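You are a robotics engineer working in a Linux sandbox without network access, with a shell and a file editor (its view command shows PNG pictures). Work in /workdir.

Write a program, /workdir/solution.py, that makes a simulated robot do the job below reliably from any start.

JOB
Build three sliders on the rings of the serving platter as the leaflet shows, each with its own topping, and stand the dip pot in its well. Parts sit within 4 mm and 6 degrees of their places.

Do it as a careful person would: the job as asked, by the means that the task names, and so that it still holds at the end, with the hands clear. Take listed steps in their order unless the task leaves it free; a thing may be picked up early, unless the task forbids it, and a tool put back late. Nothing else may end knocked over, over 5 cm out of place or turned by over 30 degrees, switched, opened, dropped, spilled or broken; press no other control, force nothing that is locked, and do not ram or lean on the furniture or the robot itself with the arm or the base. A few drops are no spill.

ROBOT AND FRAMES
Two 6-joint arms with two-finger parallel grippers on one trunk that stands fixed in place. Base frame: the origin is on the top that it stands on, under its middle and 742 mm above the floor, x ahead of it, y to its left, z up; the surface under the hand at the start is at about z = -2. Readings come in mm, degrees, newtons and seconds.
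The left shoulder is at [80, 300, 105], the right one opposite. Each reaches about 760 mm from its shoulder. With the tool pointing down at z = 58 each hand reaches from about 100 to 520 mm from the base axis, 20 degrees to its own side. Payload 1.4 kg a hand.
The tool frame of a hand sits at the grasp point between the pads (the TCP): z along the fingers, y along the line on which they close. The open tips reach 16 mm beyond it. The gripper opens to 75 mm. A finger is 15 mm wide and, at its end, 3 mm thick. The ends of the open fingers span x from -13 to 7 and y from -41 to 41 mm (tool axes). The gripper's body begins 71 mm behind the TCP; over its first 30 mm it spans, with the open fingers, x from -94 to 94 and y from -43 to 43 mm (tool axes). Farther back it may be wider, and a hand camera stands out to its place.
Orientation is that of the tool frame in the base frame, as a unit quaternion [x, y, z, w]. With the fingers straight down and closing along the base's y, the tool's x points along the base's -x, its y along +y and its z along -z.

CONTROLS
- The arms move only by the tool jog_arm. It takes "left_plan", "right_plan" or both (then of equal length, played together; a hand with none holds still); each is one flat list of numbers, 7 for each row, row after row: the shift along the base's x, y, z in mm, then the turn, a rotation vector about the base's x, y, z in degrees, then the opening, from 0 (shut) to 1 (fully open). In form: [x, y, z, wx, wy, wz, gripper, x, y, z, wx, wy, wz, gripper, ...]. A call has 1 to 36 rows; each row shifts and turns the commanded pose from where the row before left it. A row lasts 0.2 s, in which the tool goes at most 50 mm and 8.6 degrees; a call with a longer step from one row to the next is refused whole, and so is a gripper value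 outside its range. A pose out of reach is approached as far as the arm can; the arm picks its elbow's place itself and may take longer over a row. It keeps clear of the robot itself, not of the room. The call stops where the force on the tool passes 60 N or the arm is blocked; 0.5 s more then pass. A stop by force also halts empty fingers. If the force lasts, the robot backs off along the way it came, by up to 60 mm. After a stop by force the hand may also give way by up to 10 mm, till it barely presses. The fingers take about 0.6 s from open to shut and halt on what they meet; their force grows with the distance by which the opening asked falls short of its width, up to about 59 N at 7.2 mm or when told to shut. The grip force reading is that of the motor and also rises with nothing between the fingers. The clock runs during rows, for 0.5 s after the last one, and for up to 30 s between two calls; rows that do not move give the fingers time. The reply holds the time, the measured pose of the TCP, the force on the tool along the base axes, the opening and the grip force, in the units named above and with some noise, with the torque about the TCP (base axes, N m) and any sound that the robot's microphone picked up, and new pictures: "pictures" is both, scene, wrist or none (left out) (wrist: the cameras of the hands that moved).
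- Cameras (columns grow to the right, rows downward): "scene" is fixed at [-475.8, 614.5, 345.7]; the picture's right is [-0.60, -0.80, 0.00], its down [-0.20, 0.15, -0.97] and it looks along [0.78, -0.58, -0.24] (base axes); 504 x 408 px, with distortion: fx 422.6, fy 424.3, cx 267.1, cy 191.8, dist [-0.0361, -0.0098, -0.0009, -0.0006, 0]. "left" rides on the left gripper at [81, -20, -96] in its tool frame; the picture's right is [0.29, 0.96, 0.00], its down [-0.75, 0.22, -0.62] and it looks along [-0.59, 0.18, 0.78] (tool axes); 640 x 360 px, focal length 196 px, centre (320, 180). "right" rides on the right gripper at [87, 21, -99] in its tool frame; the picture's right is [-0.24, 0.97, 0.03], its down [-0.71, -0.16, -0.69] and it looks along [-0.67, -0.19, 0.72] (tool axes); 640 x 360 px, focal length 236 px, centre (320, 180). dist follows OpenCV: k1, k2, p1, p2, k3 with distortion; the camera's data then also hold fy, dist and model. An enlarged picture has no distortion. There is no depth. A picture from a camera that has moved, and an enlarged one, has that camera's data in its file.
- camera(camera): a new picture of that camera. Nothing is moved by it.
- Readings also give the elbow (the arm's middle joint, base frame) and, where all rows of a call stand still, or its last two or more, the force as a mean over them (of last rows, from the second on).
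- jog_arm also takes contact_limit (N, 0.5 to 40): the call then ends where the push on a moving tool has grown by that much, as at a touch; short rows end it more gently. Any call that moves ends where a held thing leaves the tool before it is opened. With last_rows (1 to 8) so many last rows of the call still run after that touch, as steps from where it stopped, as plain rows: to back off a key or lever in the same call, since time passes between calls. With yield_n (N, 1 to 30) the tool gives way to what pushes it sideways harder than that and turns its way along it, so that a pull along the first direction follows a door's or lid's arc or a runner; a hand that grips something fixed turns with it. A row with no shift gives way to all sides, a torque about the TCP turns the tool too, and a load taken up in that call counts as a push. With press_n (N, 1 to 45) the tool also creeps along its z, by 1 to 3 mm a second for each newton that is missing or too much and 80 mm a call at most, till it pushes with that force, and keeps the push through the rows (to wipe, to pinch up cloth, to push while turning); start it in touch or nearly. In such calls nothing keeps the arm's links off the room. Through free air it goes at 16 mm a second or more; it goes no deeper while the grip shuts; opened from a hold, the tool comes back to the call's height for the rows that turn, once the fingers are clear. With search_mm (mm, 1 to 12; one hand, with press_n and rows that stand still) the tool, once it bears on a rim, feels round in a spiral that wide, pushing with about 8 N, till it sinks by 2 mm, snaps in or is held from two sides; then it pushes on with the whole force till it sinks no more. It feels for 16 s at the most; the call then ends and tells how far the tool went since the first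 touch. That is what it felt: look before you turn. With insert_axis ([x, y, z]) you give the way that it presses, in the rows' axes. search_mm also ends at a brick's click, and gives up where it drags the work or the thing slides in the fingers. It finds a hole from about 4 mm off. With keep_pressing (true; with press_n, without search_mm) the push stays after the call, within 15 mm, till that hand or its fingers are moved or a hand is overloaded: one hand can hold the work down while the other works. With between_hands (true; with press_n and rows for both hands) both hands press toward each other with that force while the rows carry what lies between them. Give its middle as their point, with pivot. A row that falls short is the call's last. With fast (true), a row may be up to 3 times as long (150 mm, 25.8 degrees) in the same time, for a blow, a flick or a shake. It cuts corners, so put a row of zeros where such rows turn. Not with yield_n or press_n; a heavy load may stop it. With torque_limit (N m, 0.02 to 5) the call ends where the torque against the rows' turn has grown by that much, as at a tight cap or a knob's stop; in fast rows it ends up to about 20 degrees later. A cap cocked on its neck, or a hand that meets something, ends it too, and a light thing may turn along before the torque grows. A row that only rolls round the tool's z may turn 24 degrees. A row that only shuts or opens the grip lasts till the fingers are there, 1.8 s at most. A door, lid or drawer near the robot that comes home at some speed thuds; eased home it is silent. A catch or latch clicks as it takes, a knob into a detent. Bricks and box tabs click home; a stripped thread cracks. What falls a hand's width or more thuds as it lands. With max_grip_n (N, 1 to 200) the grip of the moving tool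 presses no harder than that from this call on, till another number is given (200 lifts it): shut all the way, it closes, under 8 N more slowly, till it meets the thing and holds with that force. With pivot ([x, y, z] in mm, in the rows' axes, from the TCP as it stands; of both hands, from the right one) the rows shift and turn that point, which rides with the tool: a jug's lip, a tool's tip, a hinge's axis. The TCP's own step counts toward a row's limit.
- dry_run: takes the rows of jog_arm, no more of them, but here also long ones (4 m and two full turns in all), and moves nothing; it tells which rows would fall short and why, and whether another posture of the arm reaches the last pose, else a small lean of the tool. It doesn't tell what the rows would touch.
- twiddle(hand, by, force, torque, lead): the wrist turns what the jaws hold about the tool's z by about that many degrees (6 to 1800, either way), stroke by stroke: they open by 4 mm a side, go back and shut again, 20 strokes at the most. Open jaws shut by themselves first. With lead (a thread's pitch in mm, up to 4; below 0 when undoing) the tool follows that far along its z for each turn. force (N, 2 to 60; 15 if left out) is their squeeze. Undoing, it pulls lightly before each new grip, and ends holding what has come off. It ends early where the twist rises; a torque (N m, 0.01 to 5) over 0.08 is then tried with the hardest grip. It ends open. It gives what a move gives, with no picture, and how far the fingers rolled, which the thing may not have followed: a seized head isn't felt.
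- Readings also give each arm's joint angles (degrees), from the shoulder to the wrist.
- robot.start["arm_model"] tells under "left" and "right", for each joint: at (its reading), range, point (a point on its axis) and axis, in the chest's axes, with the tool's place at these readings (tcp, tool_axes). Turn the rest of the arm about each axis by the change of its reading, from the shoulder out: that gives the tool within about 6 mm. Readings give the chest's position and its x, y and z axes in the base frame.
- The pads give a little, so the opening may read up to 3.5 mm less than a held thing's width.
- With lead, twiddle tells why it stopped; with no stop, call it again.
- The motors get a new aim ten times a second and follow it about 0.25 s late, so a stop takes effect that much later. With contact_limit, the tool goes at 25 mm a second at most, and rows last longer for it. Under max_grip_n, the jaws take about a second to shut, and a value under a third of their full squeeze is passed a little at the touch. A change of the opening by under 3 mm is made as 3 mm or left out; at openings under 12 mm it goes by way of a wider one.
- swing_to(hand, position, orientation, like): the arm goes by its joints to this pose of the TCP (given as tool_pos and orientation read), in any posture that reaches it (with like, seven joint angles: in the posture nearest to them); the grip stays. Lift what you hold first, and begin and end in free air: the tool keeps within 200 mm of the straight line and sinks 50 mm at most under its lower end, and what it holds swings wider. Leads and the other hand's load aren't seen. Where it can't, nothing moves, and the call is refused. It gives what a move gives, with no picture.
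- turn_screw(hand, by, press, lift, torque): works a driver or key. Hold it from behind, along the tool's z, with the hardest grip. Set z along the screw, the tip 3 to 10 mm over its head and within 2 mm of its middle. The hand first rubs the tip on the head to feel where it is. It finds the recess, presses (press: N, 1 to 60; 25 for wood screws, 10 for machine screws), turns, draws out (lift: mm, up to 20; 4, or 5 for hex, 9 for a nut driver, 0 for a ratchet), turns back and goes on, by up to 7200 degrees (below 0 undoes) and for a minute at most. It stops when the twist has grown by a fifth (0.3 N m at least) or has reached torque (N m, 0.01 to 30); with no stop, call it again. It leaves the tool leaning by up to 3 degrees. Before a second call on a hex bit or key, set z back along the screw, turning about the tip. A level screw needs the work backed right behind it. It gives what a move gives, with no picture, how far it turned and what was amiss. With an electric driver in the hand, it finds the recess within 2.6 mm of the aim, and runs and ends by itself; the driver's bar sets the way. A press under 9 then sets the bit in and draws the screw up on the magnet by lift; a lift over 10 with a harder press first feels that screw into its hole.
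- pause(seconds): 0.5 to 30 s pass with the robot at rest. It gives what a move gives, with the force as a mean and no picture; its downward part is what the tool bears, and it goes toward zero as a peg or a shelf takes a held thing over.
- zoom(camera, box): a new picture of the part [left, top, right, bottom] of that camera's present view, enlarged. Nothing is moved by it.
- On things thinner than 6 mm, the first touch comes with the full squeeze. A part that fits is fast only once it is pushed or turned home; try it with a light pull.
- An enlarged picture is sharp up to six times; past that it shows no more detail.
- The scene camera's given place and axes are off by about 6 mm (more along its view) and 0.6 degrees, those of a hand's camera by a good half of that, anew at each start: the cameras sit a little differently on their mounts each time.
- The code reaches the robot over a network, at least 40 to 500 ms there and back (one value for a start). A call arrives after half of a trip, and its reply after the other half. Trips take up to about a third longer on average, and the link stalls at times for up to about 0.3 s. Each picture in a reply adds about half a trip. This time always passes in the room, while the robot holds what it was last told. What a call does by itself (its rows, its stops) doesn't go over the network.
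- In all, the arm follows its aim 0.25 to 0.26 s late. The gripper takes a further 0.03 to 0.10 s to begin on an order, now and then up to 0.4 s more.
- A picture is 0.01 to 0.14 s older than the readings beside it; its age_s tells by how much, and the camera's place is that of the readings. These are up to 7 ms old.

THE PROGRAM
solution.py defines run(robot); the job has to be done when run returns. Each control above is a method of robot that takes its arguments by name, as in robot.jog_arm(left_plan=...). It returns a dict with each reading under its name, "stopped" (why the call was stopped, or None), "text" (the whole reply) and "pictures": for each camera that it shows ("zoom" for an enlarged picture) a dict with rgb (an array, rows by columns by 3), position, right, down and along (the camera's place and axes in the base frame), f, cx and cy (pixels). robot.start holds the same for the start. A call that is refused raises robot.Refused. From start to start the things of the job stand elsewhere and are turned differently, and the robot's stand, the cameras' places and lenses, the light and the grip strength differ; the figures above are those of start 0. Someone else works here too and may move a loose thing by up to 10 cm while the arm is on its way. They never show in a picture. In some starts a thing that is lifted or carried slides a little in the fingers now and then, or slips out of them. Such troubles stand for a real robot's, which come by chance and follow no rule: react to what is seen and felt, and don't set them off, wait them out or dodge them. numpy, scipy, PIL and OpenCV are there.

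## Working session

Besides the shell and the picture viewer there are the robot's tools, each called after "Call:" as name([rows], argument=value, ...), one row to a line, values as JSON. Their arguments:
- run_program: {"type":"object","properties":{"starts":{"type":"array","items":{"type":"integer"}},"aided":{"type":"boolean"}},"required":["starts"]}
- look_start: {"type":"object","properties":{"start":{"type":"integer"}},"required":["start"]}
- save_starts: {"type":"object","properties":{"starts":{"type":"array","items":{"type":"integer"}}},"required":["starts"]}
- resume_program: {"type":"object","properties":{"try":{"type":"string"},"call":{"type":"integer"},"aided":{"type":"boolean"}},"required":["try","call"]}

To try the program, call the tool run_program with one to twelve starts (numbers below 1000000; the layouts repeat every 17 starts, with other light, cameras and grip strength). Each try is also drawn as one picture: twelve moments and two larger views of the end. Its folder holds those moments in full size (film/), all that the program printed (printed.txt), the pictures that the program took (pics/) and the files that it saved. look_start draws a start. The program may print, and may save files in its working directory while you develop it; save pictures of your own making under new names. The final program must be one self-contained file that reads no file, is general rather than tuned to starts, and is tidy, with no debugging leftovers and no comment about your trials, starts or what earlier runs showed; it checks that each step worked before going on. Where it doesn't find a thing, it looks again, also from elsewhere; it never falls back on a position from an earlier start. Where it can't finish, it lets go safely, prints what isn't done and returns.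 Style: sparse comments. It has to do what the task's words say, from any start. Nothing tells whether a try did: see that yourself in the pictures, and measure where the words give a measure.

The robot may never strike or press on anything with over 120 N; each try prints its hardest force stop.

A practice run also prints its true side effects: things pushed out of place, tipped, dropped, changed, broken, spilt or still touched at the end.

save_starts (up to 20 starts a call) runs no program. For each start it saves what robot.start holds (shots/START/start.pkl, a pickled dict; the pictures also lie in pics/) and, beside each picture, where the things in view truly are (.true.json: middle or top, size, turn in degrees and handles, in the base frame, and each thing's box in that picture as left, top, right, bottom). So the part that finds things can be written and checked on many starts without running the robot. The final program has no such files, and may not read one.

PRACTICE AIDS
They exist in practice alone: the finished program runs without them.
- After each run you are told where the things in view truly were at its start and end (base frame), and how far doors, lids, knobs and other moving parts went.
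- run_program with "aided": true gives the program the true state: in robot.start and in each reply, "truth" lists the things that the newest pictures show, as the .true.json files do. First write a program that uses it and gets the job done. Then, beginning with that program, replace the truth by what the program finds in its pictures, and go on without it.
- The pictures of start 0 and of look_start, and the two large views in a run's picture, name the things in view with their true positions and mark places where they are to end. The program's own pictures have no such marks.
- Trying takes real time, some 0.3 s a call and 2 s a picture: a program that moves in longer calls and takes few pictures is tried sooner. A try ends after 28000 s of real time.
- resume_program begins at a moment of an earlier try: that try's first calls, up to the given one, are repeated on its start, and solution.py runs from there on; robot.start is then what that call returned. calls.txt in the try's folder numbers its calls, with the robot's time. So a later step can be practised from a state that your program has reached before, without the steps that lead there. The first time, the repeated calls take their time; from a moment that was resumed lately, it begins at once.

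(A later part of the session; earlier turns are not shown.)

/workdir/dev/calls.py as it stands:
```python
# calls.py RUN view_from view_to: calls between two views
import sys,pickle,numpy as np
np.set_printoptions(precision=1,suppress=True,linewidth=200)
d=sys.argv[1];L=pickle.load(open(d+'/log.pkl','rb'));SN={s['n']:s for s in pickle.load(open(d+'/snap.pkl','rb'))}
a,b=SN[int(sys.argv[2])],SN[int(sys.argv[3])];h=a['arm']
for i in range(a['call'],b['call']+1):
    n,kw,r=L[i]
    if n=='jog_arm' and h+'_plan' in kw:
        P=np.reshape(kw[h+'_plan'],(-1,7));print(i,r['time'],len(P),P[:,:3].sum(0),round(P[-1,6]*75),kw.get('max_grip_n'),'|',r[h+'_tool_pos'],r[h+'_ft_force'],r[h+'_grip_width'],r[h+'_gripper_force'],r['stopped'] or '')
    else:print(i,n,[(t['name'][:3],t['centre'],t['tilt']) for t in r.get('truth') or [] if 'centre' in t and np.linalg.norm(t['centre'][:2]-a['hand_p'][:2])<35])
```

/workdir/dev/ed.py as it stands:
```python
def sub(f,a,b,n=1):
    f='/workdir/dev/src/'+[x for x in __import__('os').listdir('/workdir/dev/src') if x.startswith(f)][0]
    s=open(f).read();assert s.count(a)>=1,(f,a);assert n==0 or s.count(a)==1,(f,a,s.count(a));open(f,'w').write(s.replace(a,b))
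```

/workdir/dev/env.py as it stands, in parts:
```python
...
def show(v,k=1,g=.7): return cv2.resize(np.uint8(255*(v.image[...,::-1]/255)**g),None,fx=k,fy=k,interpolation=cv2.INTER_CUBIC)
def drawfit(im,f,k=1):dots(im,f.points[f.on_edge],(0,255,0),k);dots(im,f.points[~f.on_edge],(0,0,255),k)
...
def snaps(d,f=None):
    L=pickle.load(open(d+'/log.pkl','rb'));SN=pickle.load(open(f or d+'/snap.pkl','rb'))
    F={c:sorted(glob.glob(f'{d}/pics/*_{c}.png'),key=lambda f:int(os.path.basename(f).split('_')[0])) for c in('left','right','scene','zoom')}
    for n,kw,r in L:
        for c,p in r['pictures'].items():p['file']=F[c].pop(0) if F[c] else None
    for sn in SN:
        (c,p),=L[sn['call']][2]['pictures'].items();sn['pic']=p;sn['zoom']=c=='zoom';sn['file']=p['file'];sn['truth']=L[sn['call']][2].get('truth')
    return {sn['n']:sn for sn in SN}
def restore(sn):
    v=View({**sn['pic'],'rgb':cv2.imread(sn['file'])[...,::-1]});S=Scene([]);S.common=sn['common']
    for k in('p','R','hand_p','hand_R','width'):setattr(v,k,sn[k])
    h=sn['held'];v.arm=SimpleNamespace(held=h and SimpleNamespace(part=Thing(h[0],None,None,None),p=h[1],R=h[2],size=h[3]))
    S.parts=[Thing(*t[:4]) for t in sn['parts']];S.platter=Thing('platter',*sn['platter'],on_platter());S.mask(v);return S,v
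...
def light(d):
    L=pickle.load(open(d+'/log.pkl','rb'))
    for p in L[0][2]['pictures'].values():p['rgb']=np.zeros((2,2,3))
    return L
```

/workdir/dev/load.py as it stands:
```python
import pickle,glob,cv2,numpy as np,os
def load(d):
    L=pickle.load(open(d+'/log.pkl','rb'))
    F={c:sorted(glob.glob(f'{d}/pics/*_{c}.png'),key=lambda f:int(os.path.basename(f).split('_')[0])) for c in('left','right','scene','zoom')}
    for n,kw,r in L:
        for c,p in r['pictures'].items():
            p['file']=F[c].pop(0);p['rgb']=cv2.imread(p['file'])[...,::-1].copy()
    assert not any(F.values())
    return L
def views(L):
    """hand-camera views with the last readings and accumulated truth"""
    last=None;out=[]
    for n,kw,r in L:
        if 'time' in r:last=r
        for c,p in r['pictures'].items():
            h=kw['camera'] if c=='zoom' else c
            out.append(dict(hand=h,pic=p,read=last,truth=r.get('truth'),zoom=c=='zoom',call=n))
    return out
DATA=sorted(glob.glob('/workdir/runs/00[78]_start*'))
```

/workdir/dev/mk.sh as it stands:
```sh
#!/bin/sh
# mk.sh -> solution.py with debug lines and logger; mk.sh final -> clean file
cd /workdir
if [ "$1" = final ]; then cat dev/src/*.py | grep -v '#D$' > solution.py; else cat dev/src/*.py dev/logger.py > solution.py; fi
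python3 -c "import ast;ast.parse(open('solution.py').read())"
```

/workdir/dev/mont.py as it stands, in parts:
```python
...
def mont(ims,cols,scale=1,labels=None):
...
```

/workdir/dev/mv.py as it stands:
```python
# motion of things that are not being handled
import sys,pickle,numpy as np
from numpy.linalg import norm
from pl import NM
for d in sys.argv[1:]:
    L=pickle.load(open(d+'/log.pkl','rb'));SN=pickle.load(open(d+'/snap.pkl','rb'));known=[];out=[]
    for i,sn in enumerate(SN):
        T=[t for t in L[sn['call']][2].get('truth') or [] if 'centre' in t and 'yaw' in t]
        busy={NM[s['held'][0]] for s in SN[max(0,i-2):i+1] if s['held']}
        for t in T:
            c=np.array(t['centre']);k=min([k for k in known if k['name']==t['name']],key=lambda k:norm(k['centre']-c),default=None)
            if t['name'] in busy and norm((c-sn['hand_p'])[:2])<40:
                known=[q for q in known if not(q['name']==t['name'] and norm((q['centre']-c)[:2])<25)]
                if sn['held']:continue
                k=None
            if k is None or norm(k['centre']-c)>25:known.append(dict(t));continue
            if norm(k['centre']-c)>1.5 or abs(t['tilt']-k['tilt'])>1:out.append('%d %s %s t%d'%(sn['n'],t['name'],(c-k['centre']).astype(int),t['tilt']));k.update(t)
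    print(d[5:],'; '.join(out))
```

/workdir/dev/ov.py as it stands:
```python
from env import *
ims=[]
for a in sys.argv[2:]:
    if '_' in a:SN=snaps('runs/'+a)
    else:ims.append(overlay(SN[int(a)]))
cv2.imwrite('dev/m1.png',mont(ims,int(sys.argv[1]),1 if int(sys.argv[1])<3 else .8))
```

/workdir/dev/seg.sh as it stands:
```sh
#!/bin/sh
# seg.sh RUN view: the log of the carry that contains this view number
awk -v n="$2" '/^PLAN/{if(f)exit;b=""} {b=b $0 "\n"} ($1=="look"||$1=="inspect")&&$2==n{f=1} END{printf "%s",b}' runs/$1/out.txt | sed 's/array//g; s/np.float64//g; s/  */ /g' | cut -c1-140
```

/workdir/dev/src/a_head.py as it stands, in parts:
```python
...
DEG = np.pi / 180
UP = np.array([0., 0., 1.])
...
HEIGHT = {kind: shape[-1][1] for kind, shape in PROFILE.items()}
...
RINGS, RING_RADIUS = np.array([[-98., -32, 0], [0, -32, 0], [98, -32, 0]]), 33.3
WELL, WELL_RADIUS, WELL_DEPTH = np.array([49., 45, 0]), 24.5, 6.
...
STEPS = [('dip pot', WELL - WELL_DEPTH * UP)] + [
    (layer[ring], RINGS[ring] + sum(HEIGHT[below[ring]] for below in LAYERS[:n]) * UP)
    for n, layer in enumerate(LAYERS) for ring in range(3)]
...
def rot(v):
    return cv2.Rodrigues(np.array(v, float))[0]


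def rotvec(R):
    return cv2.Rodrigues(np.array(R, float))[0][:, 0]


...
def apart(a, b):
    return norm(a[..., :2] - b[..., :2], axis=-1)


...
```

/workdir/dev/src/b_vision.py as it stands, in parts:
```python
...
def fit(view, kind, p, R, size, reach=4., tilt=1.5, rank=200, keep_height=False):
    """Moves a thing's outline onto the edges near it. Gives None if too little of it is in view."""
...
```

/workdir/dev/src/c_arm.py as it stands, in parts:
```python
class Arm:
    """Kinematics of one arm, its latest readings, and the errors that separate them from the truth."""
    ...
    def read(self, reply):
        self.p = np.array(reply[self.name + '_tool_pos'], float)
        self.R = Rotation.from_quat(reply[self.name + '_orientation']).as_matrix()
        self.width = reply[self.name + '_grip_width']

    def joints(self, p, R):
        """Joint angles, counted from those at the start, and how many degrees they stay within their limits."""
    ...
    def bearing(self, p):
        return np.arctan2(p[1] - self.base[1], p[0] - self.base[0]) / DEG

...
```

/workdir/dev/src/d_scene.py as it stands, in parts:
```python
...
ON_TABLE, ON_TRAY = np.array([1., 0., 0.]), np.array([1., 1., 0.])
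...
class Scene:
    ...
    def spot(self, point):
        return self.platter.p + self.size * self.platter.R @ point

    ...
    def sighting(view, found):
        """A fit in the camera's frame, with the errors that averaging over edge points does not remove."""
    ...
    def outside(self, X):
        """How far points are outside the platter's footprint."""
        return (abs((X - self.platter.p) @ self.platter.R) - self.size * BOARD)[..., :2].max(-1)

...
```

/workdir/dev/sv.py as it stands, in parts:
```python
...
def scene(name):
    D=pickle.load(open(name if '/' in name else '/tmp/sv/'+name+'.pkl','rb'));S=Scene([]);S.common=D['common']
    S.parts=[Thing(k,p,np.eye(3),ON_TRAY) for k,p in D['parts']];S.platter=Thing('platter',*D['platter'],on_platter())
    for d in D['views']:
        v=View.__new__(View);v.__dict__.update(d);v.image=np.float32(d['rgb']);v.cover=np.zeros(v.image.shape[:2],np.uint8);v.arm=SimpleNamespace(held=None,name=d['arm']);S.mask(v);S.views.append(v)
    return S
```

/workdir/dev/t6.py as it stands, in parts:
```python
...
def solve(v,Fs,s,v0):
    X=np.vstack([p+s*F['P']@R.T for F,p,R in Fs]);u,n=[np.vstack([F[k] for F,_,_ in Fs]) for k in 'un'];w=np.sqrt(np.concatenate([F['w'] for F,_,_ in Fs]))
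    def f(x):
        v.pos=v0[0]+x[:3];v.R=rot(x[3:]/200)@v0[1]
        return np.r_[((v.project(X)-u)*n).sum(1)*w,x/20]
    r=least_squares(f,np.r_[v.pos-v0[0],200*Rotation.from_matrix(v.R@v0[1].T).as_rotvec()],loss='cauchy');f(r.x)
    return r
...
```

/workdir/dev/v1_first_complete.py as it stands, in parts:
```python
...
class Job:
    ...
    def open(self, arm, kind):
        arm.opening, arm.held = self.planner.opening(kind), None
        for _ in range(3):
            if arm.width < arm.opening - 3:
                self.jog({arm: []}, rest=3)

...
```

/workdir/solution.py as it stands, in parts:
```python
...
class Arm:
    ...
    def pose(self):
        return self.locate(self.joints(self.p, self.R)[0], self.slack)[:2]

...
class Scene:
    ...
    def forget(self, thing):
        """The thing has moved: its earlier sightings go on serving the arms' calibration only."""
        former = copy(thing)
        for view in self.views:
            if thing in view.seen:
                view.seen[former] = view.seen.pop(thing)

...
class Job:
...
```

View /workdir/dev/m1.png

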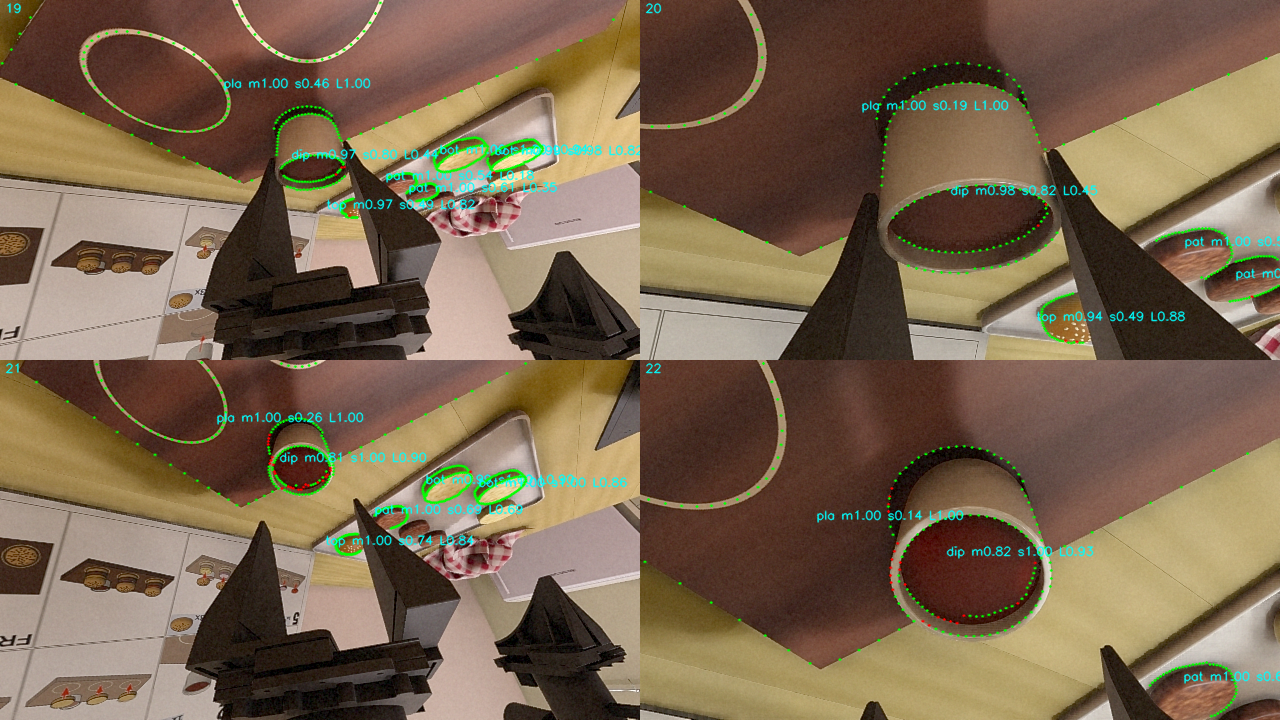

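```bash
cd /workdir; export OMP_NUM_THREADS=1 OPENBLAS_NUM_THREADS=1; cat > dev/t34.py <<'E'
from env import *
ims=[]
for d in sys.argv[1:]:
    SN=list(snaps(d).values())
    for sn,w,a in zip(SN,SN[1:],SN[2:]):
        if sn['held'] and sn['held'][0]=='dip pot' and not w['held'] and a['zoom']:
            S,z=restore(a);part=S.parts[-1];t=[t for t in a['truth'] if t['name']=='dip pot'][0];out=[];p0=S.spot(STEPS[0][1]);F=[]
            for v in [(0,0),(9,0),(-9,0),(0,9),(0,-9)]:
                R=rot(np.r_[v,0]*DEG);p=p0+36*S.size*(UP-R[:,2])+3*UP*any(v)
                f=fit(z,'dip pot',p,R,S.size,8.,8.,z.rank[part]);out.append('%.2f/%3.0f/%4.1f'%(f.match,f.evidence,np.arccos(f.R[2,2])/DEG));F.append(f)
            print(d[5:].ljust(13),t['tilt'],' '.join(out))
            im=show(z);f=max(F,key=lambda f:f.match);drawfit(im,f);c=np.int32(f.points.mean(0));ims.append(cv2.getRectSubPix(im,(250,250),(float(c[0]),float(c[1]))))
cv2.imwrite('dev/m1.png',mont(ims[-10:],5,1))
E
python3 dev/t34.py $(ls -d runs/02[34567]* | grep -v 025_start3)
```

```text
023_start5    0 0.95/ 97/ 0.2 0.82/ 89/ 2.2 0.95/ 97/ 0.2 0.93/ 96/ 0.2 0.94/ 97/ 0.2
024_start2    0 0.97/118/ 0.6 0.97/118/ 0.5 0.97/118/ 0.6 0.97/118/ 0.5 0.97/118/ 0.6
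024_start4    0 0.98/121/ 0.3 0.98/121/ 0.3 0.98/121/ 0.3 0.98/121/ 0.3 0.99/122/ 0.3
024_start6    0 0.91/105/ 0.2 0.91/105/ 0.2 0.91/105/ 0.2 0.91/105/ 0.2 0.91/105/ 0.3
024_start7    0 0.98/117/ 0.1 0.98/117/ 0.1 0.98/117/ 0.1 0.98/117/ 0.1 0.98/117/ 0.1
024_start8    0 0.96/115/ 0.3 0.96/115/ 0.3 0.96/115/ 0.3 0.96/115/ 0.3 0.95/114/ 0.2
024_start9    0 0.99/118/ 0.5 0.99/118/ 0.5 0.99/118/ 0.5 0.99/118/ 0.5 0.99/118/ 0.5
025_start0    0 0.82/ 91/ 0.1 0.84/ 94/ 1.6 0.80/ 89/ 0.1 0.84/ 94/ 1.6 0.84/ 94/ 1.0
025_start1    0 0.97/110/ 0.5 0.97/110/ 0.5 0.97/110/ 0.5 0.97/110/ 0.5 0.97/110/ 0.5
025_start10   0 0.92/103/ 0.2 0.93/103/ 0.2 0.95/105/ 1.9 0.96/105/ 1.8 0.94/104/ 0.2
025_start11   0 1.00/124/ 0.5 0.99/123/ 0.5 0.99/123/ 0.5 0.99/123/ 0.5 0.99/123/ 0.5
025_start12   0 0.95/110/ 0.2 0.95/110/ 0.2 0.95/110/ 0.3 0.95/110/ 0.2 0.95/110/ 0.2
025_start13   0 0.99/114/ 0.5 0.99/114/ 0.5 0.99/113/ 0.5 0.99/114/ 0.5 0.99/113/ 0.5
025_start14   0 0.99/123/ 0.5 0.99/123/ 0.5 0.99/123/ 0.5 0.99/123/ 0.5 0.99/123/ 0.5
025_start15   0 1.00/124/ 0.7 1.00/124/ 0.7 1.00/124/ 0.7 1.00/124/ 0.7 1.00/124/ 0.7
025_start16   0 0.93/ 97/ 0.6 0.86/ 93/ 1.4 0.93/ 97/ 0.6 0.84/ 91/ 0.3 0.88/ 94/ 0.4
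026_start3    0 0.97/115/ 0.5 0.98/115/ 0.4 0.97/115/ 0.6 0.97/115/ 0.6 0.96/114/ 0.5
027_start204  9 0.86/ 89/ 3.0 0.92/102/ 8.3 0.70/ 82/ 1.8 0.93/105/ 8.3 0.85/ 90/ 0.9
027_start205  0 0.97/111/ 0.2 0.97/111/ 0.1 0.97/111/ 0.2 0.97/111/ 0.1 0.97/111/ 0.2
027_start206  0 0.99/121/ 0.7 0.99/121/ 0.7 0.99/121/ 0.7 0.99/121/ 0.7 0.99/121/ 0.7
027_start208  0 0.99/123/ 0.7 0.99/123/ 0.7 0.99/123/ 0.7 0.99/123/ 0.7 0.99/123/ 0.6
027_start209  0 0.90/ 98/ 0.2 0.88/ 98/ 0.1 0.90/ 98/ 0.2 0.91/ 99/ 0.2 0.90/ 99/ 0.1
027_start210  0 0.95/104/ 0.4 0.94/103/ 0.5 0.95/104/ 0.4 0.95/104/ 0.4 0.94/103/ 0.5
027_start211  0 0.96/112/ 0.7 0.96/112/ 0.8 0.96/112/ 0.7 0.96/112/ 0.7 0.96/112/ 0.7
027_start212  0 0.98/114/ 0.7 0.98/114/ 0.7 0.97/113/ 0.7 0.98/114/ 0.7 0.97/113/ 0.7
```

View /workdir/dev/m1.png

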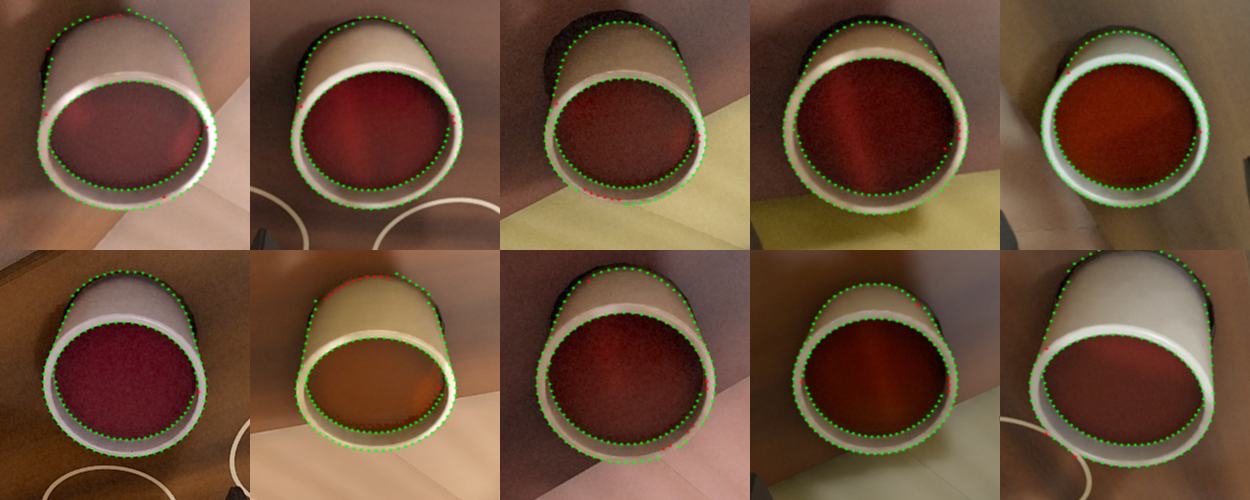

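```bash
cd /workdir; export OMP_NUM_THREADS=1 OPENBLAS_NUM_THREADS=1; python3 dev/pl2.py -v runs/027_start21[012] | head -3;  python3 dev/pl3.py runs/02[67]* | grep 'centre z' | grep -v 'on tray'; python3 dev/mv.py runs/027* | cut -c1-200
```

```text
027_start210 20 dip -0.2,0.6(-0.7,0.7); 32 bot 0.6,1.0(0.5,1.3); 44 bot -0.8,-2.1(-0.8,-2.1); 56 bot 0.7,-0.2(0.3,-0.1); 68 pat 0.1,-0.2(0.1,-0.5); 80 pat -0.1,-0.8(0.2,-0.4); 92 pat -0.1,-2.8(0.3,-2.4); 104 tom 0.7,-1.0(0.8,-0.4); 116 oni -0.5,2.1(0.0,1.5); 128 pin 2.1,0.8(1.4,0.8); 140 top -0.7,0.7(0.0,1.0); 152 top 0.4,-1.6(-1.0,-1.8); 166 top 1.3,1.5(2.2,1.3); 178 top -0.7,-0.6(0.8,-0.2)
027_start211 20 dip 1.1,-1.0(0.4,-0.5); 32 bot -1.0,0.7(-1.3,0.9); 44 bot -1.4,-1.9(-0.4,-1.2); 56 bot -0.7,0.2(0.4,-0.2); 68 pat -0.7,-0.5(0.6,-0.7); 80 pat -2.8,-1.7(-1.5,-1.9); 92 pat -1.1,-1.2(-1.0,-1.3); 104 tom -1.0,-1.4(-0.4,-2.0); 116 oni -0.2,0.7(0.7,1.0); 128 pin 0.7,-1.1(0.5,-0.4); 140 top -0.1,0.3(1.4,0.7); 152 top 0.3,-1.6(1.1,-2.4); 166 top -2.1,-1.1(-0.9,-0.1)
027_start212 20 dip -1.0,0.0(0.3,0.4); 32 bot -1.0,0.0(-1.0,-0.2); 44 bot -0.8,0.7(-1.4,-0.0); 56 bot -1.8,1.7(-1.4,0.8); 68 pat 2.3,0.8(1.1,0.3); 80 pat -1.1,2.1(-1.3,1.0); 92 pat -0.9,0.2(-0.8,-1.3); 104 pin -1.9,0.6(-0.8,-0.9); 116 oni -2.6,1.6(-1.3,1.7); 128 oni -0.8,0.7(-0.7,0.1); 140 tom 1.3,-1.2(1.6,-0.8); 152 top -1.8,1.7(-0.5,1.6); 164 top -0.8,0.7(0.9,0.1); 176 top -1.9,1.6(-81.9,22.5); 188 top -0.5,-2.1(-1.0,2.3)
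dip pot centre z 12.17 +- 0.92
bottom bun centre z 7.97 +- 0.37
patty centre z 23.02 +- 0.42
pineapple centre z 35.33 +- 0.30
tomato centre z 34.99 +- 0.42
onion centre z 34.95 +- 0.42
top bunTrue centre z 54.95 +- 0.43
top bunFalse centre z 53.79 +- 0.46
027_start204 
027_start205 
027_start206 
027_start208 
027_start209 
027_start210 
027_start211 
027_start212 
```

```bash
cd /workdir; export OMP_NUM_THREADS=1 OPENBLAS_NUM_THREADS=1; dev/seg.sh 027_start212 189 | tail -18; dev/seg.sh 027_start212 191; python3 dev/ov.py 2 027_start212 189 190 191 192
```

```text
 settle [-1.4 -0.3 1.8]
 width top bun -8.5
 held [-2.6 -0. 18.8] raw [-0.8 1.1 2.6] along 1.2 [-0. -0. -0.] 0.76 50.2
 held [-1.8 -0. 18.8] raw [ 1.8 -1.7 -3.2] along -0.8 [ 0. -0. -0.] 0.75 50.2
 travel [240.5 155.1 132.1] [ 1.9 -0.7 2. ] 50.2
 travel [422.3 128.2 130.1] [ 3.3 -1.8 -0.9] 50.2
 travel [422.3 128.2 107.7] [-1.6 2.1 0.5] 50.2
 look 185 ['pla'] absent [] [-1. -0.6 -0.3] 1.0131
 held [-1.8 -0. 18.8] raw [ 1.8 -1.7 -3.3] along -0.9 [ 0. -0. 0.] 0.98 50.2
 look 187 ['pla'] absent [] [-0.9 0. 0.1] 1.0137
 held [-1.8 -0. 18.8] raw [ 1.6 -1.8 -3.1] along -1.1 [ 0. -0. -0.] 0.94 50.2
 settle [-4.3 2.6 9.7]
 settle [0.8 0.1 4.7]
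 settle [ 1. -1. 1.8]
 settle [-0.5 -0.1 0.2]
 look 189 ['pla'] absent [] [-0.7 -0.5 -0. ] 1.0141
 inspect 190 top bun True [1.6 2.5 0.2] [-0.9 -0.5 -0.3]
 placed top bun (([2.1, 1.4, 0.1]), ([-0.1, 0. ]))
PLAN top bun [ 98.1 -32.6 41. ] left [426.1 130.9 60.5] tilt 0 turn 10 cost 0.1 None
 travel [424.1 131.4 120.9] [ 2.7 -1.1 -4.3] 71.2
 look 191 ['pla'] absent [] [-0.3 -1. -0.5] 1.0147
 inspect 192 top bun True [-1.3 -0.5 0.1] [-0.1 -1. -0.6]
 placed top bun (([0.4, 1.3, 0.1]), ([-0.1, 0. ]))
The platter is complete.
 travel [207.4 403.1 145. ] [-16.4 6.5 7.8] 71.2
 travel [207.4 403.1 145. ] [-4.7 -1.1 2.1] 71.2
```

View /workdir/dev/m1.png

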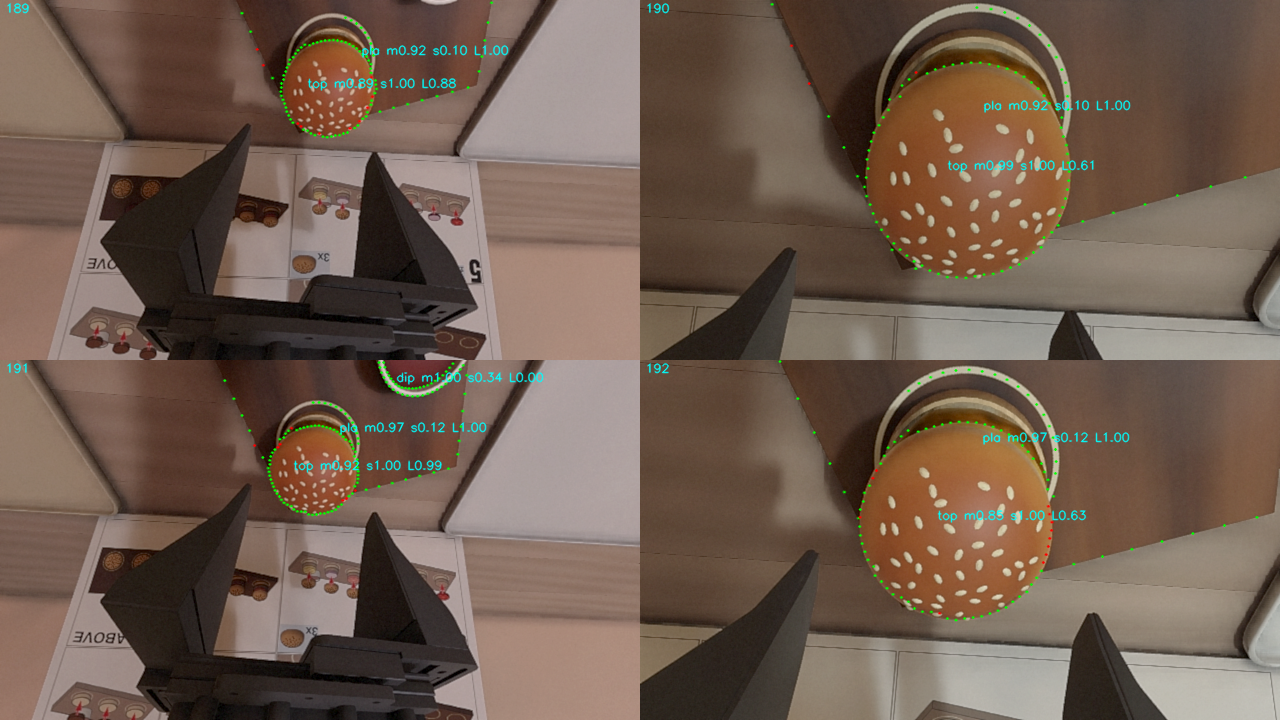

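```bash
cd /workdir; export OMP_NUM_THREADS=1 OPENBLAS_NUM_THREADS=1; cat > dev/t35.py <<'E'
# residual of the platter's fit at the nearest ring, in wide views over the platter
from env import *
for d in sys.argv[1:]:
    out=[];E=[]
    for sn in snaps(d).values():
        if sn['zoom']:continue
        S,v=restore(sn)
        if S.outside(sn['hand_p'])>0:continue
        f=fit(v,'platter',S.platter.p,S.platter.R,S.size,8.,1.5,0)
        if not f:out.append('%d none'%sn['n']);continue
        r=min(list(RINGS)+[WELL],key=lambda r:apart(S.spot(r),sn['hand_p']))
        e=(f.p+S.size*f.R@r-S.spot(r))@sn['hand_R'];E.append(np.r_[e,f.shown])
        if norm(e)>1.2 or f.shown<.15:out.append('%d %s s%.2f m%.2f'%(sn['n'],e.round(1),f.shown,f.match))
    print(d[5:],np.sqrt(np.mean(np.square(E),0)),'; '.join(out).replace('  ',' '))
E
python3 dev/t35.py runs/02[67]*; python3 dev/calls.py runs/027_start212 183 192 | cut -c1-200
```

```text
026_start3 [0.54 0.63 0.28 0.37] 186 [3.6 4.2 1.2] s0.25 m0.63; 192 [ 0.5 -0.4 0.3] s0.15 m1.00
027_start204 [0.11 0.21 0.24 0.33] 
027_start205 [0.17 0.22 0.38 0.4 ] 70 [0.8 0.9 1.5] s0.18 m1.00
027_start206 [0.15 0.16 0.3  0.32] 
027_start208 [0.21 0.18 0.41 0.32] 142 [0.5 0.6 0.3] s0.14 m1.00; 146 [0.7 0.3 0.3] s0.13 m1.00
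027_start209 [0.1  0.12 0.28 0.36] 
027_start210 [0.15 0.26 0.34 0.28] 163 [-0.2 0.5 0.5] s0.14 m1.00; 167 [ 0.1 -0.1 0.4] s0.15 m1.00
027_start211 [0.16 0.19 0.4  0.34] 17 [ 0.6 0. -1.5] s0.48 m1.00
027_start212 [0.5  0.92 0.36 0.27] 173 [-0.1 -0.1 -0.6] s0.10 m0.96; 175 none; 177 [-0. -0.3 -0. ] s0.15 m0.97; 185 [-1.2 2.7 0.6] s0.16 m0.98; 187 [-0.3 1.2 0.4] s0.17 m1.00; 189 [-2.7 4.5 -1.1] s0.10 m0.92; 191 [-1.1 2.4 -0.8] s0.12 m0.97
452 zoom [('ses', [256.0, 155.0, 30.0], 0)]
453 539.4 3 [-0.   0.2 20. ] 0 None | [253.0, 141.5, 56.8] [-0.1, 0.0, -0.2] 50.2 2.1 
454 zoom [('ses', [256.0, 155.0, 47.0], 0)]
455 541.4 5 [-0.1  0.8 76.8] 0 None | [254.9, 141.7, 135.7] [-0.3, -0.5, -1.5] 50.2 2.1 
456 544.4 12 [179.9 -28.8  -5.6] 0 None | [438.2, 110.9, 129.9] [-0.2, -0.5, -0.1] 50.2 2.4 
457 545.5 2 [ -3.5   1.8 -23.1] 0 None | [433.1, 114.9, 107.2] [-0.7, -0.2, 0.7] 50.2 2.5 
458 camera []
459 zoom []
460 547.4 3 [  3.3  -1.6 -20.9] 0 None | [432.4, 115.0, 87.0] [-0.8, -0.4, 1.0] 50.2 1.9 
461 camera []
462 zoom []
463 549.0 1 [ 4.3 -2.6 -4.5] 0 None | [437.5, 112.3, 81.9] [-3.2, 1.7, -1.4] 50.2 2.1 
464 549.9 1 [-0.8 -0.1 -2.4] 0 None | [437.7, 111.1, 79.0] [-4.2, 2.7, -1.7] 50.2 1.7 
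465 550.8 1 [-1.  1.  0.] 0 None | [436.3, 112.0, 77.2] [4.3, -2.0, 3.0] 50.2 2.3 
466 552.3 3 [0. 0. 0.] 71 None | [436.6, 112.9, 76.7] [-1.9, 0.7, -0.6] 71.2 0.1 
467 554.3 7 [ 0.2  0.3 45. ] 71 None | [454.6, 105.3, 119.9] [-0.4, 0.3, -1.5] 71.2 0.1 
468 camera []
469 zoom []
470 556.1 2 [-16.8  11.1   0.4] 71 None | [440.6, 115.2, 116.4] [3.4, -3.3, 0.1] 71.2 0.0 
471 camera []
472 zoom []
```

```bash
cd /workdir; export OMP_NUM_THREADS=1 OPENBLAS_NUM_THREADS=1; cat > dev/t36.py <<'E'
from env import *
d='runs/027_start212';L=light(d);A=Arm('left',L[0][2]);print((A.limits/DEG).round().tolist())
for c in(455,456,457,460,465,467,470,473,474):
    A.read(L[c][2]);q,m=A.joints(A.p,A.R);print(c,A.p,(q/DEG).round(1),round(m,1),L[c][2]['left_joint angles'],L[c][2]['left_wrist_torque'])
print(np.reshape(L[467][1]['left_plan'],(-1,7)).sum(0),L[467][2]['text'][:300])
SN=snaps(d)
for n in (103,105,139,141,151,153,163,165,179,185,187,189,191):
    sn=SN[n];S,v=restore(sn);f=fit(v,'platter',S.platter.p,S.platter.R,S.size,8.,1.5,0);r=RINGS[2]
    print(n,sn['arm'],sn['hand_p'],(f.p+S.size*f.R@r-S.spot(r)),rotvec(f.R@S.platter.R.T)/DEG,round(f.shown,2),S.platter.p,rotvec(S.platter.R)[2]/DEG,[(t['centre'],t['yaw']) for t in sn['truth'] if t['name'].startswith('serv')])
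E
python3 dev/t36.py
```

```text
[[-148.0, 173.0], [-113.0, 93.0], [-76.0, 97.0], [-165.0, 11.0], [-88.0, 88.0], [-119.0, 117.0]]
455 [254.9 141.7 135.7] [ 29.1 -31.2  30.2  -3.3   0.2  70.3] 14.6 [29.3, -6.7, 0.0, 108.4, 73.4, 89.7, 71.1] [-0.03, 0.01, 0.01]
456 [438.2 110.9 129.9] [ 25.4  14.3 -27.7   5.4   1.3  10.5] 5.8 [25.7, 38.8, 0.0, 50.5, 82.2, 90.8, 11.3] [-0.01, -0.09, 0.06]
457 [433.1 114.9 107.2] [ 25.3  16.2 -25.4   5.2   1.2   9.4] 6.1 [25.6, 40.8, 0.0, 52.6, 82.0, 90.7, 10.2] [0.02, 0.01, -0.01]
460 [432.4 115.   87. ] [ 25.3  16.5 -21.2   1.7   1.1   9.4] 9.6 [25.6, 41.0, 0.0, 57.0, 78.5, 90.7, 10.2] [0.03, 0.0, 0.06]
465 [436.3 112.   77.2] [ 25.5  18.5 -22.4   1.5   1.2   9.3] 9.8 [25.8, 43.1, 0.0, 55.7, 78.3, 90.8, 10.1] [0.03, 0.03, 0.01]
467 [454.6 105.3 119.9] [ 25.3  18.6 -32.8   5.4   1.1   9. ] 5.8 [25.5, 43.1, 0.0, 45.5, 82.1, 90.7, 9.8] [-0.14, -0.29, 0.05]
470 [440.6 115.2 116.4] [ 24.5  16.2 -27.8   5.5   0.2   9.1] 5.8 [24.7, 40.8, 0.0, 50.3, 82.3, 89.7, 9.8] [-0.15, -0.33, 0.01]
473 [204.1 420.1 149.9] [-38.5 -33.4  28.9   4.8   1.4  -4.2] 6.5 [-38.2, -8.8, 0.0, 107.0, 81.5, 90.9, -3.5] [0.03, -0.04, 0.06]
474 [216.9 411.7 145.8] [-34.9 -36.3  31.6   0.6   1.1  -1.8] 10.7 [-34.6, -11.9, 0.0, 109.8, 77.3, 90.7, -1.0] [-0.03, 0.02, -0.04]
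[ 0.16  0.3  44.96 -0.85 -1.76  0.01  6.61] time: 554.3
left_tool_pos: [454.6, 105.3, 119.9]
left_orientation: [0.136, 0.987, -0.019, 0.079]
left_ft_force: [-0.4, 0.3, -1.5]
left_wrist_torque: [-0.14, -0.29, 0.05]
left_grip_width: 71.2
left_gripper_force: 0.1
left_joint angles: [25.5, 43.1, 0.0, 45.5, 82.1, 90.7, 9.8]
left_elbow: [241.0, 214.
103 left [423.86 129.68  77.93] [ 0.12  0.29 -0.21] [-0.02  0.28  0.2 ] 0.16 [320.22 131.74  17.97] 16.428511587630116 [([332.0, 128.0, 7.0], 16.0)]
105 left [425.97 127.31  96.57] [-0.57 -0.67 -0.13] [-0.24  0.36 -0.08] 0.16 [320.24 131.71  18.13] 16.42007922228318 [([332.0, 128.0, 7.0], 16.0)]
139 left [229.8   75.73  77.7 ] [-0.05 -0.07  0.19] [-0.27 -0.13 -0.03] 0.28 [319.74 131.87  18.42] 16.491357458839175 [([332.0, 128.0, 7.0], 16.0)]
141 left [232.64  73.54  93.55] [ 0.04 -0.15  0.12] [-0.4   0.02 -0.06] 0.29 [319.81 131.87  18.41] 16.488808231436295 [([332.0, 128.0, 7.0], 16.0)]
151 right [230.61  69.05  85.34] [-0.04  0.19  0.19] [-0.18 -0.05 -0.04] 0.32 [319.78 131.85  18.28] 16.4741687410974 [([332.0, 128.0, 7.0], 16.0)]
153 right [233.    73.59 123.7 ] [ 0.19  0.28 -0.54] [-0.13  0.15  0.05] 0.33 [319.69 131.92  18.46] 16.475895354005516 [([332.0, 128.0, 7.0], 16.0)]
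163 left [325.36 101.92  88.75] [ 0.01 -0.31  0.46] [-0.22 -0.19 -0.1 ] 0.24 [319.59 131.73  18.62] 16.444872166257404 [([332.0, 128.0, 7.0], 16.0)]
165 left [326.36 101.83 121.53] [-0.05  0.14  0.3 ] [-0.22  0.08  0.09] 0.23 [319.56 131.71  18.78] 16.445355290497 [([332.0, 128.0, 7.0], 16.0)]
179 left [238.55 157.44  80.88] [ 0.03 -0.2  -0.44] [0.33 0.27 0.04] 0.21 [319.46 131.58  18.82] 16.430222236073615 [([332.0, 128.0, 7.0], 16.0)]
185 left [419.45 129.9  108.21] [ 1.91  2.31 -0.55] [-0.1   0.06  0.81] 0.16 [319.65 131.7   18.78] 16.445125040271158 [([332.0, 128.0, 7.0], 16.0)]
187 left [418.81 130.47  89.35] [ 0.63  1.07 -0.34] [0.09 0.12 0.36] 0.17 [319.8  131.8   18.79] 16.46474697059395 [([332.0, 128.0, 7.0], 16.0)]
189 left [440.65 120.76 119.7 ] [3.76 3.61 1.32] [-0.16  0.21  0.84] 0.1 [319.9  131.87  18.88] 16.47793989864224 [([332.0, 128.0, 7.0], 16.0)]
191 left [427.23 129.66 116.84] [1.62 2.1  0.77] [-0.23  0.19  0.76] 0.12 [320.07 131.91  18.77] 16.478704711252266 [([332.0, 128.0, 7.0], 16.0)]
```

```bash
cd /workdir; export OMP_NUM_THREADS=1 OPENBLAS_NUM_THREADS=1; cat > dev/t37.py <<'E'
from env import *
for d in sys.argv[1:]:
    L=light(d);SN=pickle.load(open(d+'/snap.pkl','rb'));out=[]
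    for name in('left','right'):
        A=Arm(name,L[0][2]);E=[]
        for sn in SN:
            if sn['arm']==name:
                c=max(i for i in range(sn['call']) if name+'_tool_pos' in L[i][2]);A.read(L[c][2]);E.append(rotvec(sn['hand_R']@A.R.T)@rot(A.bearing(A.p)*DEG*UP)[:,1]/DEG)
        J=np.array([r[name+'_joint angles'] for _,_,r in L if name+'_joint angles' in r]);T=np.array([r[name+'_wrist_torque'] for _,_,r in L if name+'_joint angles' in r])
        out.append('%s pitch err %4.1f max q5 %.1f sum %.1f tq %.2f'%(name[0],np.median(E),J[:,4].max(),np.median(E)+J[:,4].max(),norm(T,axis=1).max()))
    print(d[5:].ljust(13),' | '.join(out))
print(L[0][2]['arm_model']['left']['range'])
E
python3 dev/t37.py $(ls -d runs/02[4567]* | grep -v 025_start3)
```

```text
024_start2    l pitch err -1.3 max q5 82.6 sum 81.3 tq 0.11 | r pitch err -2.4 max q5 85.0 sum 82.6 tq 0.12
024_start4    l pitch err -3.0 max q5 84.8 sum 81.8 tq 0.12 | r pitch err -1.0 max q5 85.8 sum 84.8 tq 0.11
024_start6    l pitch err -2.7 max q5 86.6 sum 83.9 tq 0.11 | r pitch err -2.0 max q5 84.4 sum 82.4 tq 0.11
024_start7    l pitch err -2.5 max q5 83.1 sum 80.6 tq 0.10 | r pitch err  1.4 max q5 86.3 sum 87.7 tq 0.11
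024_start8    l pitch err  5.2 max q5 82.3 sum 87.5 tq 0.31 | r pitch err -1.0 max q5 85.9 sum 84.9 tq 0.12
024_start9    l pitch err  1.3 max q5 86.9 sum 88.2 tq 0.10 | r pitch err -0.6 max q5 83.4 sum 82.8 tq 0.09
025_start0    l pitch err  0.0 max q5 82.2 sum 82.2 tq 0.09 | r pitch err -1.3 max q5 86.3 sum 85.0 tq 0.10
025_start1    l pitch err -1.7 max q5 82.1 sum 80.4 tq 0.11 | r pitch err  1.2 max q5 85.4 sum 86.6 tq 0.11
025_start10   l pitch err  2.2 max q5 84.8 sum 87.0 tq 0.10 | r pitch err -1.7 max q5 86.0 sum 84.3 tq 0.10
025_start11   l pitch err -0.4 max q5 82.6 sum 82.2 tq 0.11 | r pitch err -3.5 max q5 84.8 sum 81.3 tq 0.10
025_start12   l pitch err -2.9 max q5 83.3 sum 80.4 tq 0.10 | r pitch err  1.3 max q5 85.9 sum 87.2 tq 0.10
025_start13   l pitch err -4.6 max q5 85.6 sum 81.0 tq 0.14 | r pitch err  2.0 max q5 82.1 sum 84.1 tq 0.12
025_start14   l pitch err -1.8 max q5 86.5 sum 84.7 tq 0.09 | r pitch err  3.1 max q5 82.2 sum 85.3 tq 0.10
025_start15   l pitch err -2.8 max q5 84.2 sum 81.4 tq 0.10 | r pitch err  0.3 max q5 82.3 sum 82.6 tq 0.10
025_start16   l pitch err  0.3 max q5 84.1 sum 84.4 tq 0.12 | r pitch err  4.8 max q5 82.0 sum 86.8 tq 0.11
026_start3    l pitch err -2.6 max q5 86.5 sum 83.9 tq 0.09 | r pitch err -2.8 max q5 86.1 sum 83.3 tq 0.11
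027_start204  l pitch err -0.9 max q5 83.8 sum 82.9 tq 0.09 | r pitch err -0.6 max q5 86.0 sum 85.4 tq 0.10
027_start205  l pitch err -1.8 max q5 82.1 sum 80.3 tq 0.10 | r pitch err  1.4 max q5 84.7 sum 86.1 tq 0.09
027_start206  l pitch err -1.4 max q5 82.5 sum 81.1 tq 0.10 | r pitch err -2.4 max q5 85.1 sum 82.7 tq 0.11
027_start208  l pitch err -3.4 max q5 83.7 sum 80.3 tq 0.10 | r pitch err -0.9 max q5 85.3 sum 84.4 tq 0.10
027_start209  l pitch err  1.3 max q5 82.0 sum 83.3 tq 0.09 | r pitch err  1.6 max q5 87.2 sum 88.8 tq 0.11
027_start210  l pitch err -2.4 max q5 85.5 sum 83.1 tq 0.13 | r pitch err -1.9 max q5 86.0 sum 84.1 tq 0.09
027_start211  l pitch err -2.0 max q5 83.3 sum 81.3 tq 0.12 | r pitch err  1.0 max q5 87.0 sum 88.0 tq 0.10
027_start212  l pitch err  5.7 max q5 82.3 sum 88.0 tq 0.36 | r pitch err -0.7 max q5 85.7 sum 85.0 tq 0.11
[[-148.0, 173.0], [-88.0, 118.0], [0.0, 0.0], [2.0, 175.0], [-88.0, 88.0], [2.0, 178.0], [-118.0, 118.0]]
```

```bash
cd /workdir/dev; cat > /tmp/e2.py <<'E'
import sys; sys.path.insert(0,'/workdir/dev')
from ed import sub
sub('c','''        return q, min(*(q - self.limits[:, 0]), *(self.limits[:, 1] - q), bend - 22 * DEG) / DEG
''','''        read_and_true = np.array([q, q + self.errors[:6]])
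        margin = np.minimum(read_and_true - self.limits[:, 0], self.limits[:, 1] - read_and_true).min()
        return q, min(margin, bend - 22 * DEG) / DEG
''')
sub('b','''    on_edge = (abs(found - J @ x) < 1.3 * limit) & (share[rows, k] > 0.2)
    return SimpleNamespace(kind=kind, p=p, R=R, size=size, information=information, shown=shown.mean(),
                           match=on_edge.mean(), evidence=share[rows, k] @ on_edge, points=u + found[:, None] * n, on_edge=on_edge)
''','''    on_edge = (abs(found - J @ x) < 1.3 * limit) & (share[rows, k] > 0.2)
    return SimpleNamespace(kind=kind, p=p, R=R, size=size, information=information, shown=shown.mean(),
                           points=u + found[:, None] * n, on_edge=on_edge,  #D
                           match=on_edge.mean(), evidence=share[rows, k] @ on_edge)


def fit_leaning(view, kind, p, R, size, rank=200):
    """The best fit for a part that may lean, begun from several leans about its top."""
    turns = [rot(np.array([x, y, 0]) * 9 * DEG) for x, y in ((0, 0), (1, 0), (-1, 0), (0, 1), (0, -1))]
    top = size * HEIGHT[kind] * R[:, 2]
    fits = [fit(view, kind, p + top - turn @ top, turn @ R, size, 8., 10., rank) for turn in turns]
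    return max(filter(None, fits), key=lambda found: found.evidence, default=None)
''')
sub('d','''            tilt = 0.3 if stacked else 1.5 if thing.rest is ON_TRAY or thing is self.platter else 8
            found = fit(view, thing.kind, thing.p, thing.R, self.size, 8., tilt, rank, stacked)
''','''            if stacked or thing.rest is ON_TRAY or thing is self.platter:
                found = fit(view, thing.kind, thing.p, thing.R, self.size, 8., 0.3 if stacked else 1.5, rank, stacked)
            else:
                found = fit_leaning(view, thing.kind, thing.p, thing.R, self.size, rank)
''')
sub('d','''        free = fit(view, part.kind, part.p, part.R, self.size, 8., 10., rank)
''','''        free = fit_leaning(view, part.kind, part.p, part.R, self.size, rank)
''')
sub('d','''                               weight=solve(np.eye(6) + information @ noise, information))
''','''                               weight=solve(np.eye(6) + information @ noise, information),
                               trust=200 if found.kind == 'platter' and found.match > 0.85 else 20)
''')
sub('d','''miss @ sighting.weight @ miss / 20))''','''miss @ sighting.weight @ miss / sighting.trust))''')
E
python3 /tmp/e2.py; ./mk.sh; cat tr.py | head -30; cat replay.py
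```

```text
# tr.py RUN x y [radius]: truth over time of things near x,y
import sys,pickle,numpy as np
d=sys.argv[1];L=pickle.load(open(d+'/log.pkl','rb'));SN={s['call']:s['n'] for s in pickle.load(open(d+'/snap.pkl','rb'))};c=np.array(sys.argv[2:4],float);last=None
for i,(n,kw,r) in enumerate(L):
    if r['pictures'] and r.get('truth'):
        b=[(t['name'][:3],[int(v) for v in t['centre']],t['tilt']) for t in r['truth'] if 'centre' in t and np.linalg.norm(t['centre'][:2]-c)<float((sys.argv+[30])[4])]
        if b and b!=last:print('call',i,'look',SN.get(i),*b);last=b
import sys,os,pickle;sys.path.insert(0,'/workdir/dev')
from load import load
d=os.path.abspath(sys.argv[1]);L=load(d)
class R:
    class Refused(Exception):pass
    start=L[0][2];i=0
    def __getattr__(s,n):
        def f(**kw):
            s.i+=1;assert L[s.i][0]==n,(s.i,n,L[s.i][0]);return L[s.i][2]
        return f
src=open('/workdir/solution.py').read();os.makedirs('/tmp/rp',exist_ok=True);os.chdir('/tmp/rp');exec(src);run(R())
```

```bash
cd /workdir/dev; cat > inject.py <<'E'


# ---- development: provoked faults ----
_rng = np.random.default_rng()
_put, _jog, _S = Job.put, Job.jog, dict(pot=1, drop=False, drops=0, platter=_rng.random() < 0.4)
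def _put2(self, plan, point):
    kind = plan.part.kind
    if _S['platter']:
        _S['platter'] = False; P = self.scene.platter; self.scene.forget(P); a = _rng.random() * 6.28
        d = _rng.uniform(20, 80) * np.array([np.cos(a), np.sin(a), 0]); P.p, P.R = P.p + d, rot(_rng.uniform(-.3, .3) * UP) @ P.R
        print('   !! INJECT platter', d)
    elif kind == 'dip pot' and _S['pot'] and plan.stop is None:
        _S['pot'] -= 1; a = _rng.random() * 6.28; d = _rng.uniform(3.5, 7) * np.array([np.cos(a), np.sin(a), 0])
        print('   !! INJECT pot', d)
        settle = self.settle
        self.settle = lambda arm, pt, target, across, above: settle(arm, pt, target + d + 4 * UP * (across > .9), across, above)
        try: return _put(self, plan, point)
        finally: del self.settle
    _S['drop'] = kind != 'dip pot' and _S['drops'] < 4 and _rng.random() < 0.3
    return _put(self, plan, point)
def _jog2(self, steps, rest=1, **options):
    (arm, rows), = list(steps.items())[:1]
    if _S['drop'] and arm.held and rows and norm(np.sum(rows, 0)[:2]) > 80:
        _S['drop'] = False; _S['drops'] += 1; k = _rng.integers(len(rows) // 4, len(rows))
        reply = _jog(self, {arm: rows[:k + 1]}, 1)
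        arm.opening = 75.; _jog(self, {arm: []}, 3); arm.opening = 0.; _jog(self, {arm: []}, 16)
        print('   !! INJECT drop at', arm.pose()[0], (arm.pose()[0] - self.scene.platter.p) @ self.scene.platter.R)
        return {**reply, 'stopped': 'the held thing left the tool'}
    return _jog(self, steps, rest, **options)
Job.put, Job.jog = _put2, _jog2
E
sed -i 's|^python3 -c|if [ "$1" = inject ]; then cat dev/inject.py >> solution.py; fi\npython3 -c|' mk.sh; ./mk.sh inject; tail -3 ../solution.py
```

```text
        return {**reply, 'stopped': 'the held thing left the tool'}
    return _jog(self, steps, rest, **options)
Job.put, Job.jog = _put2, _jog2
```

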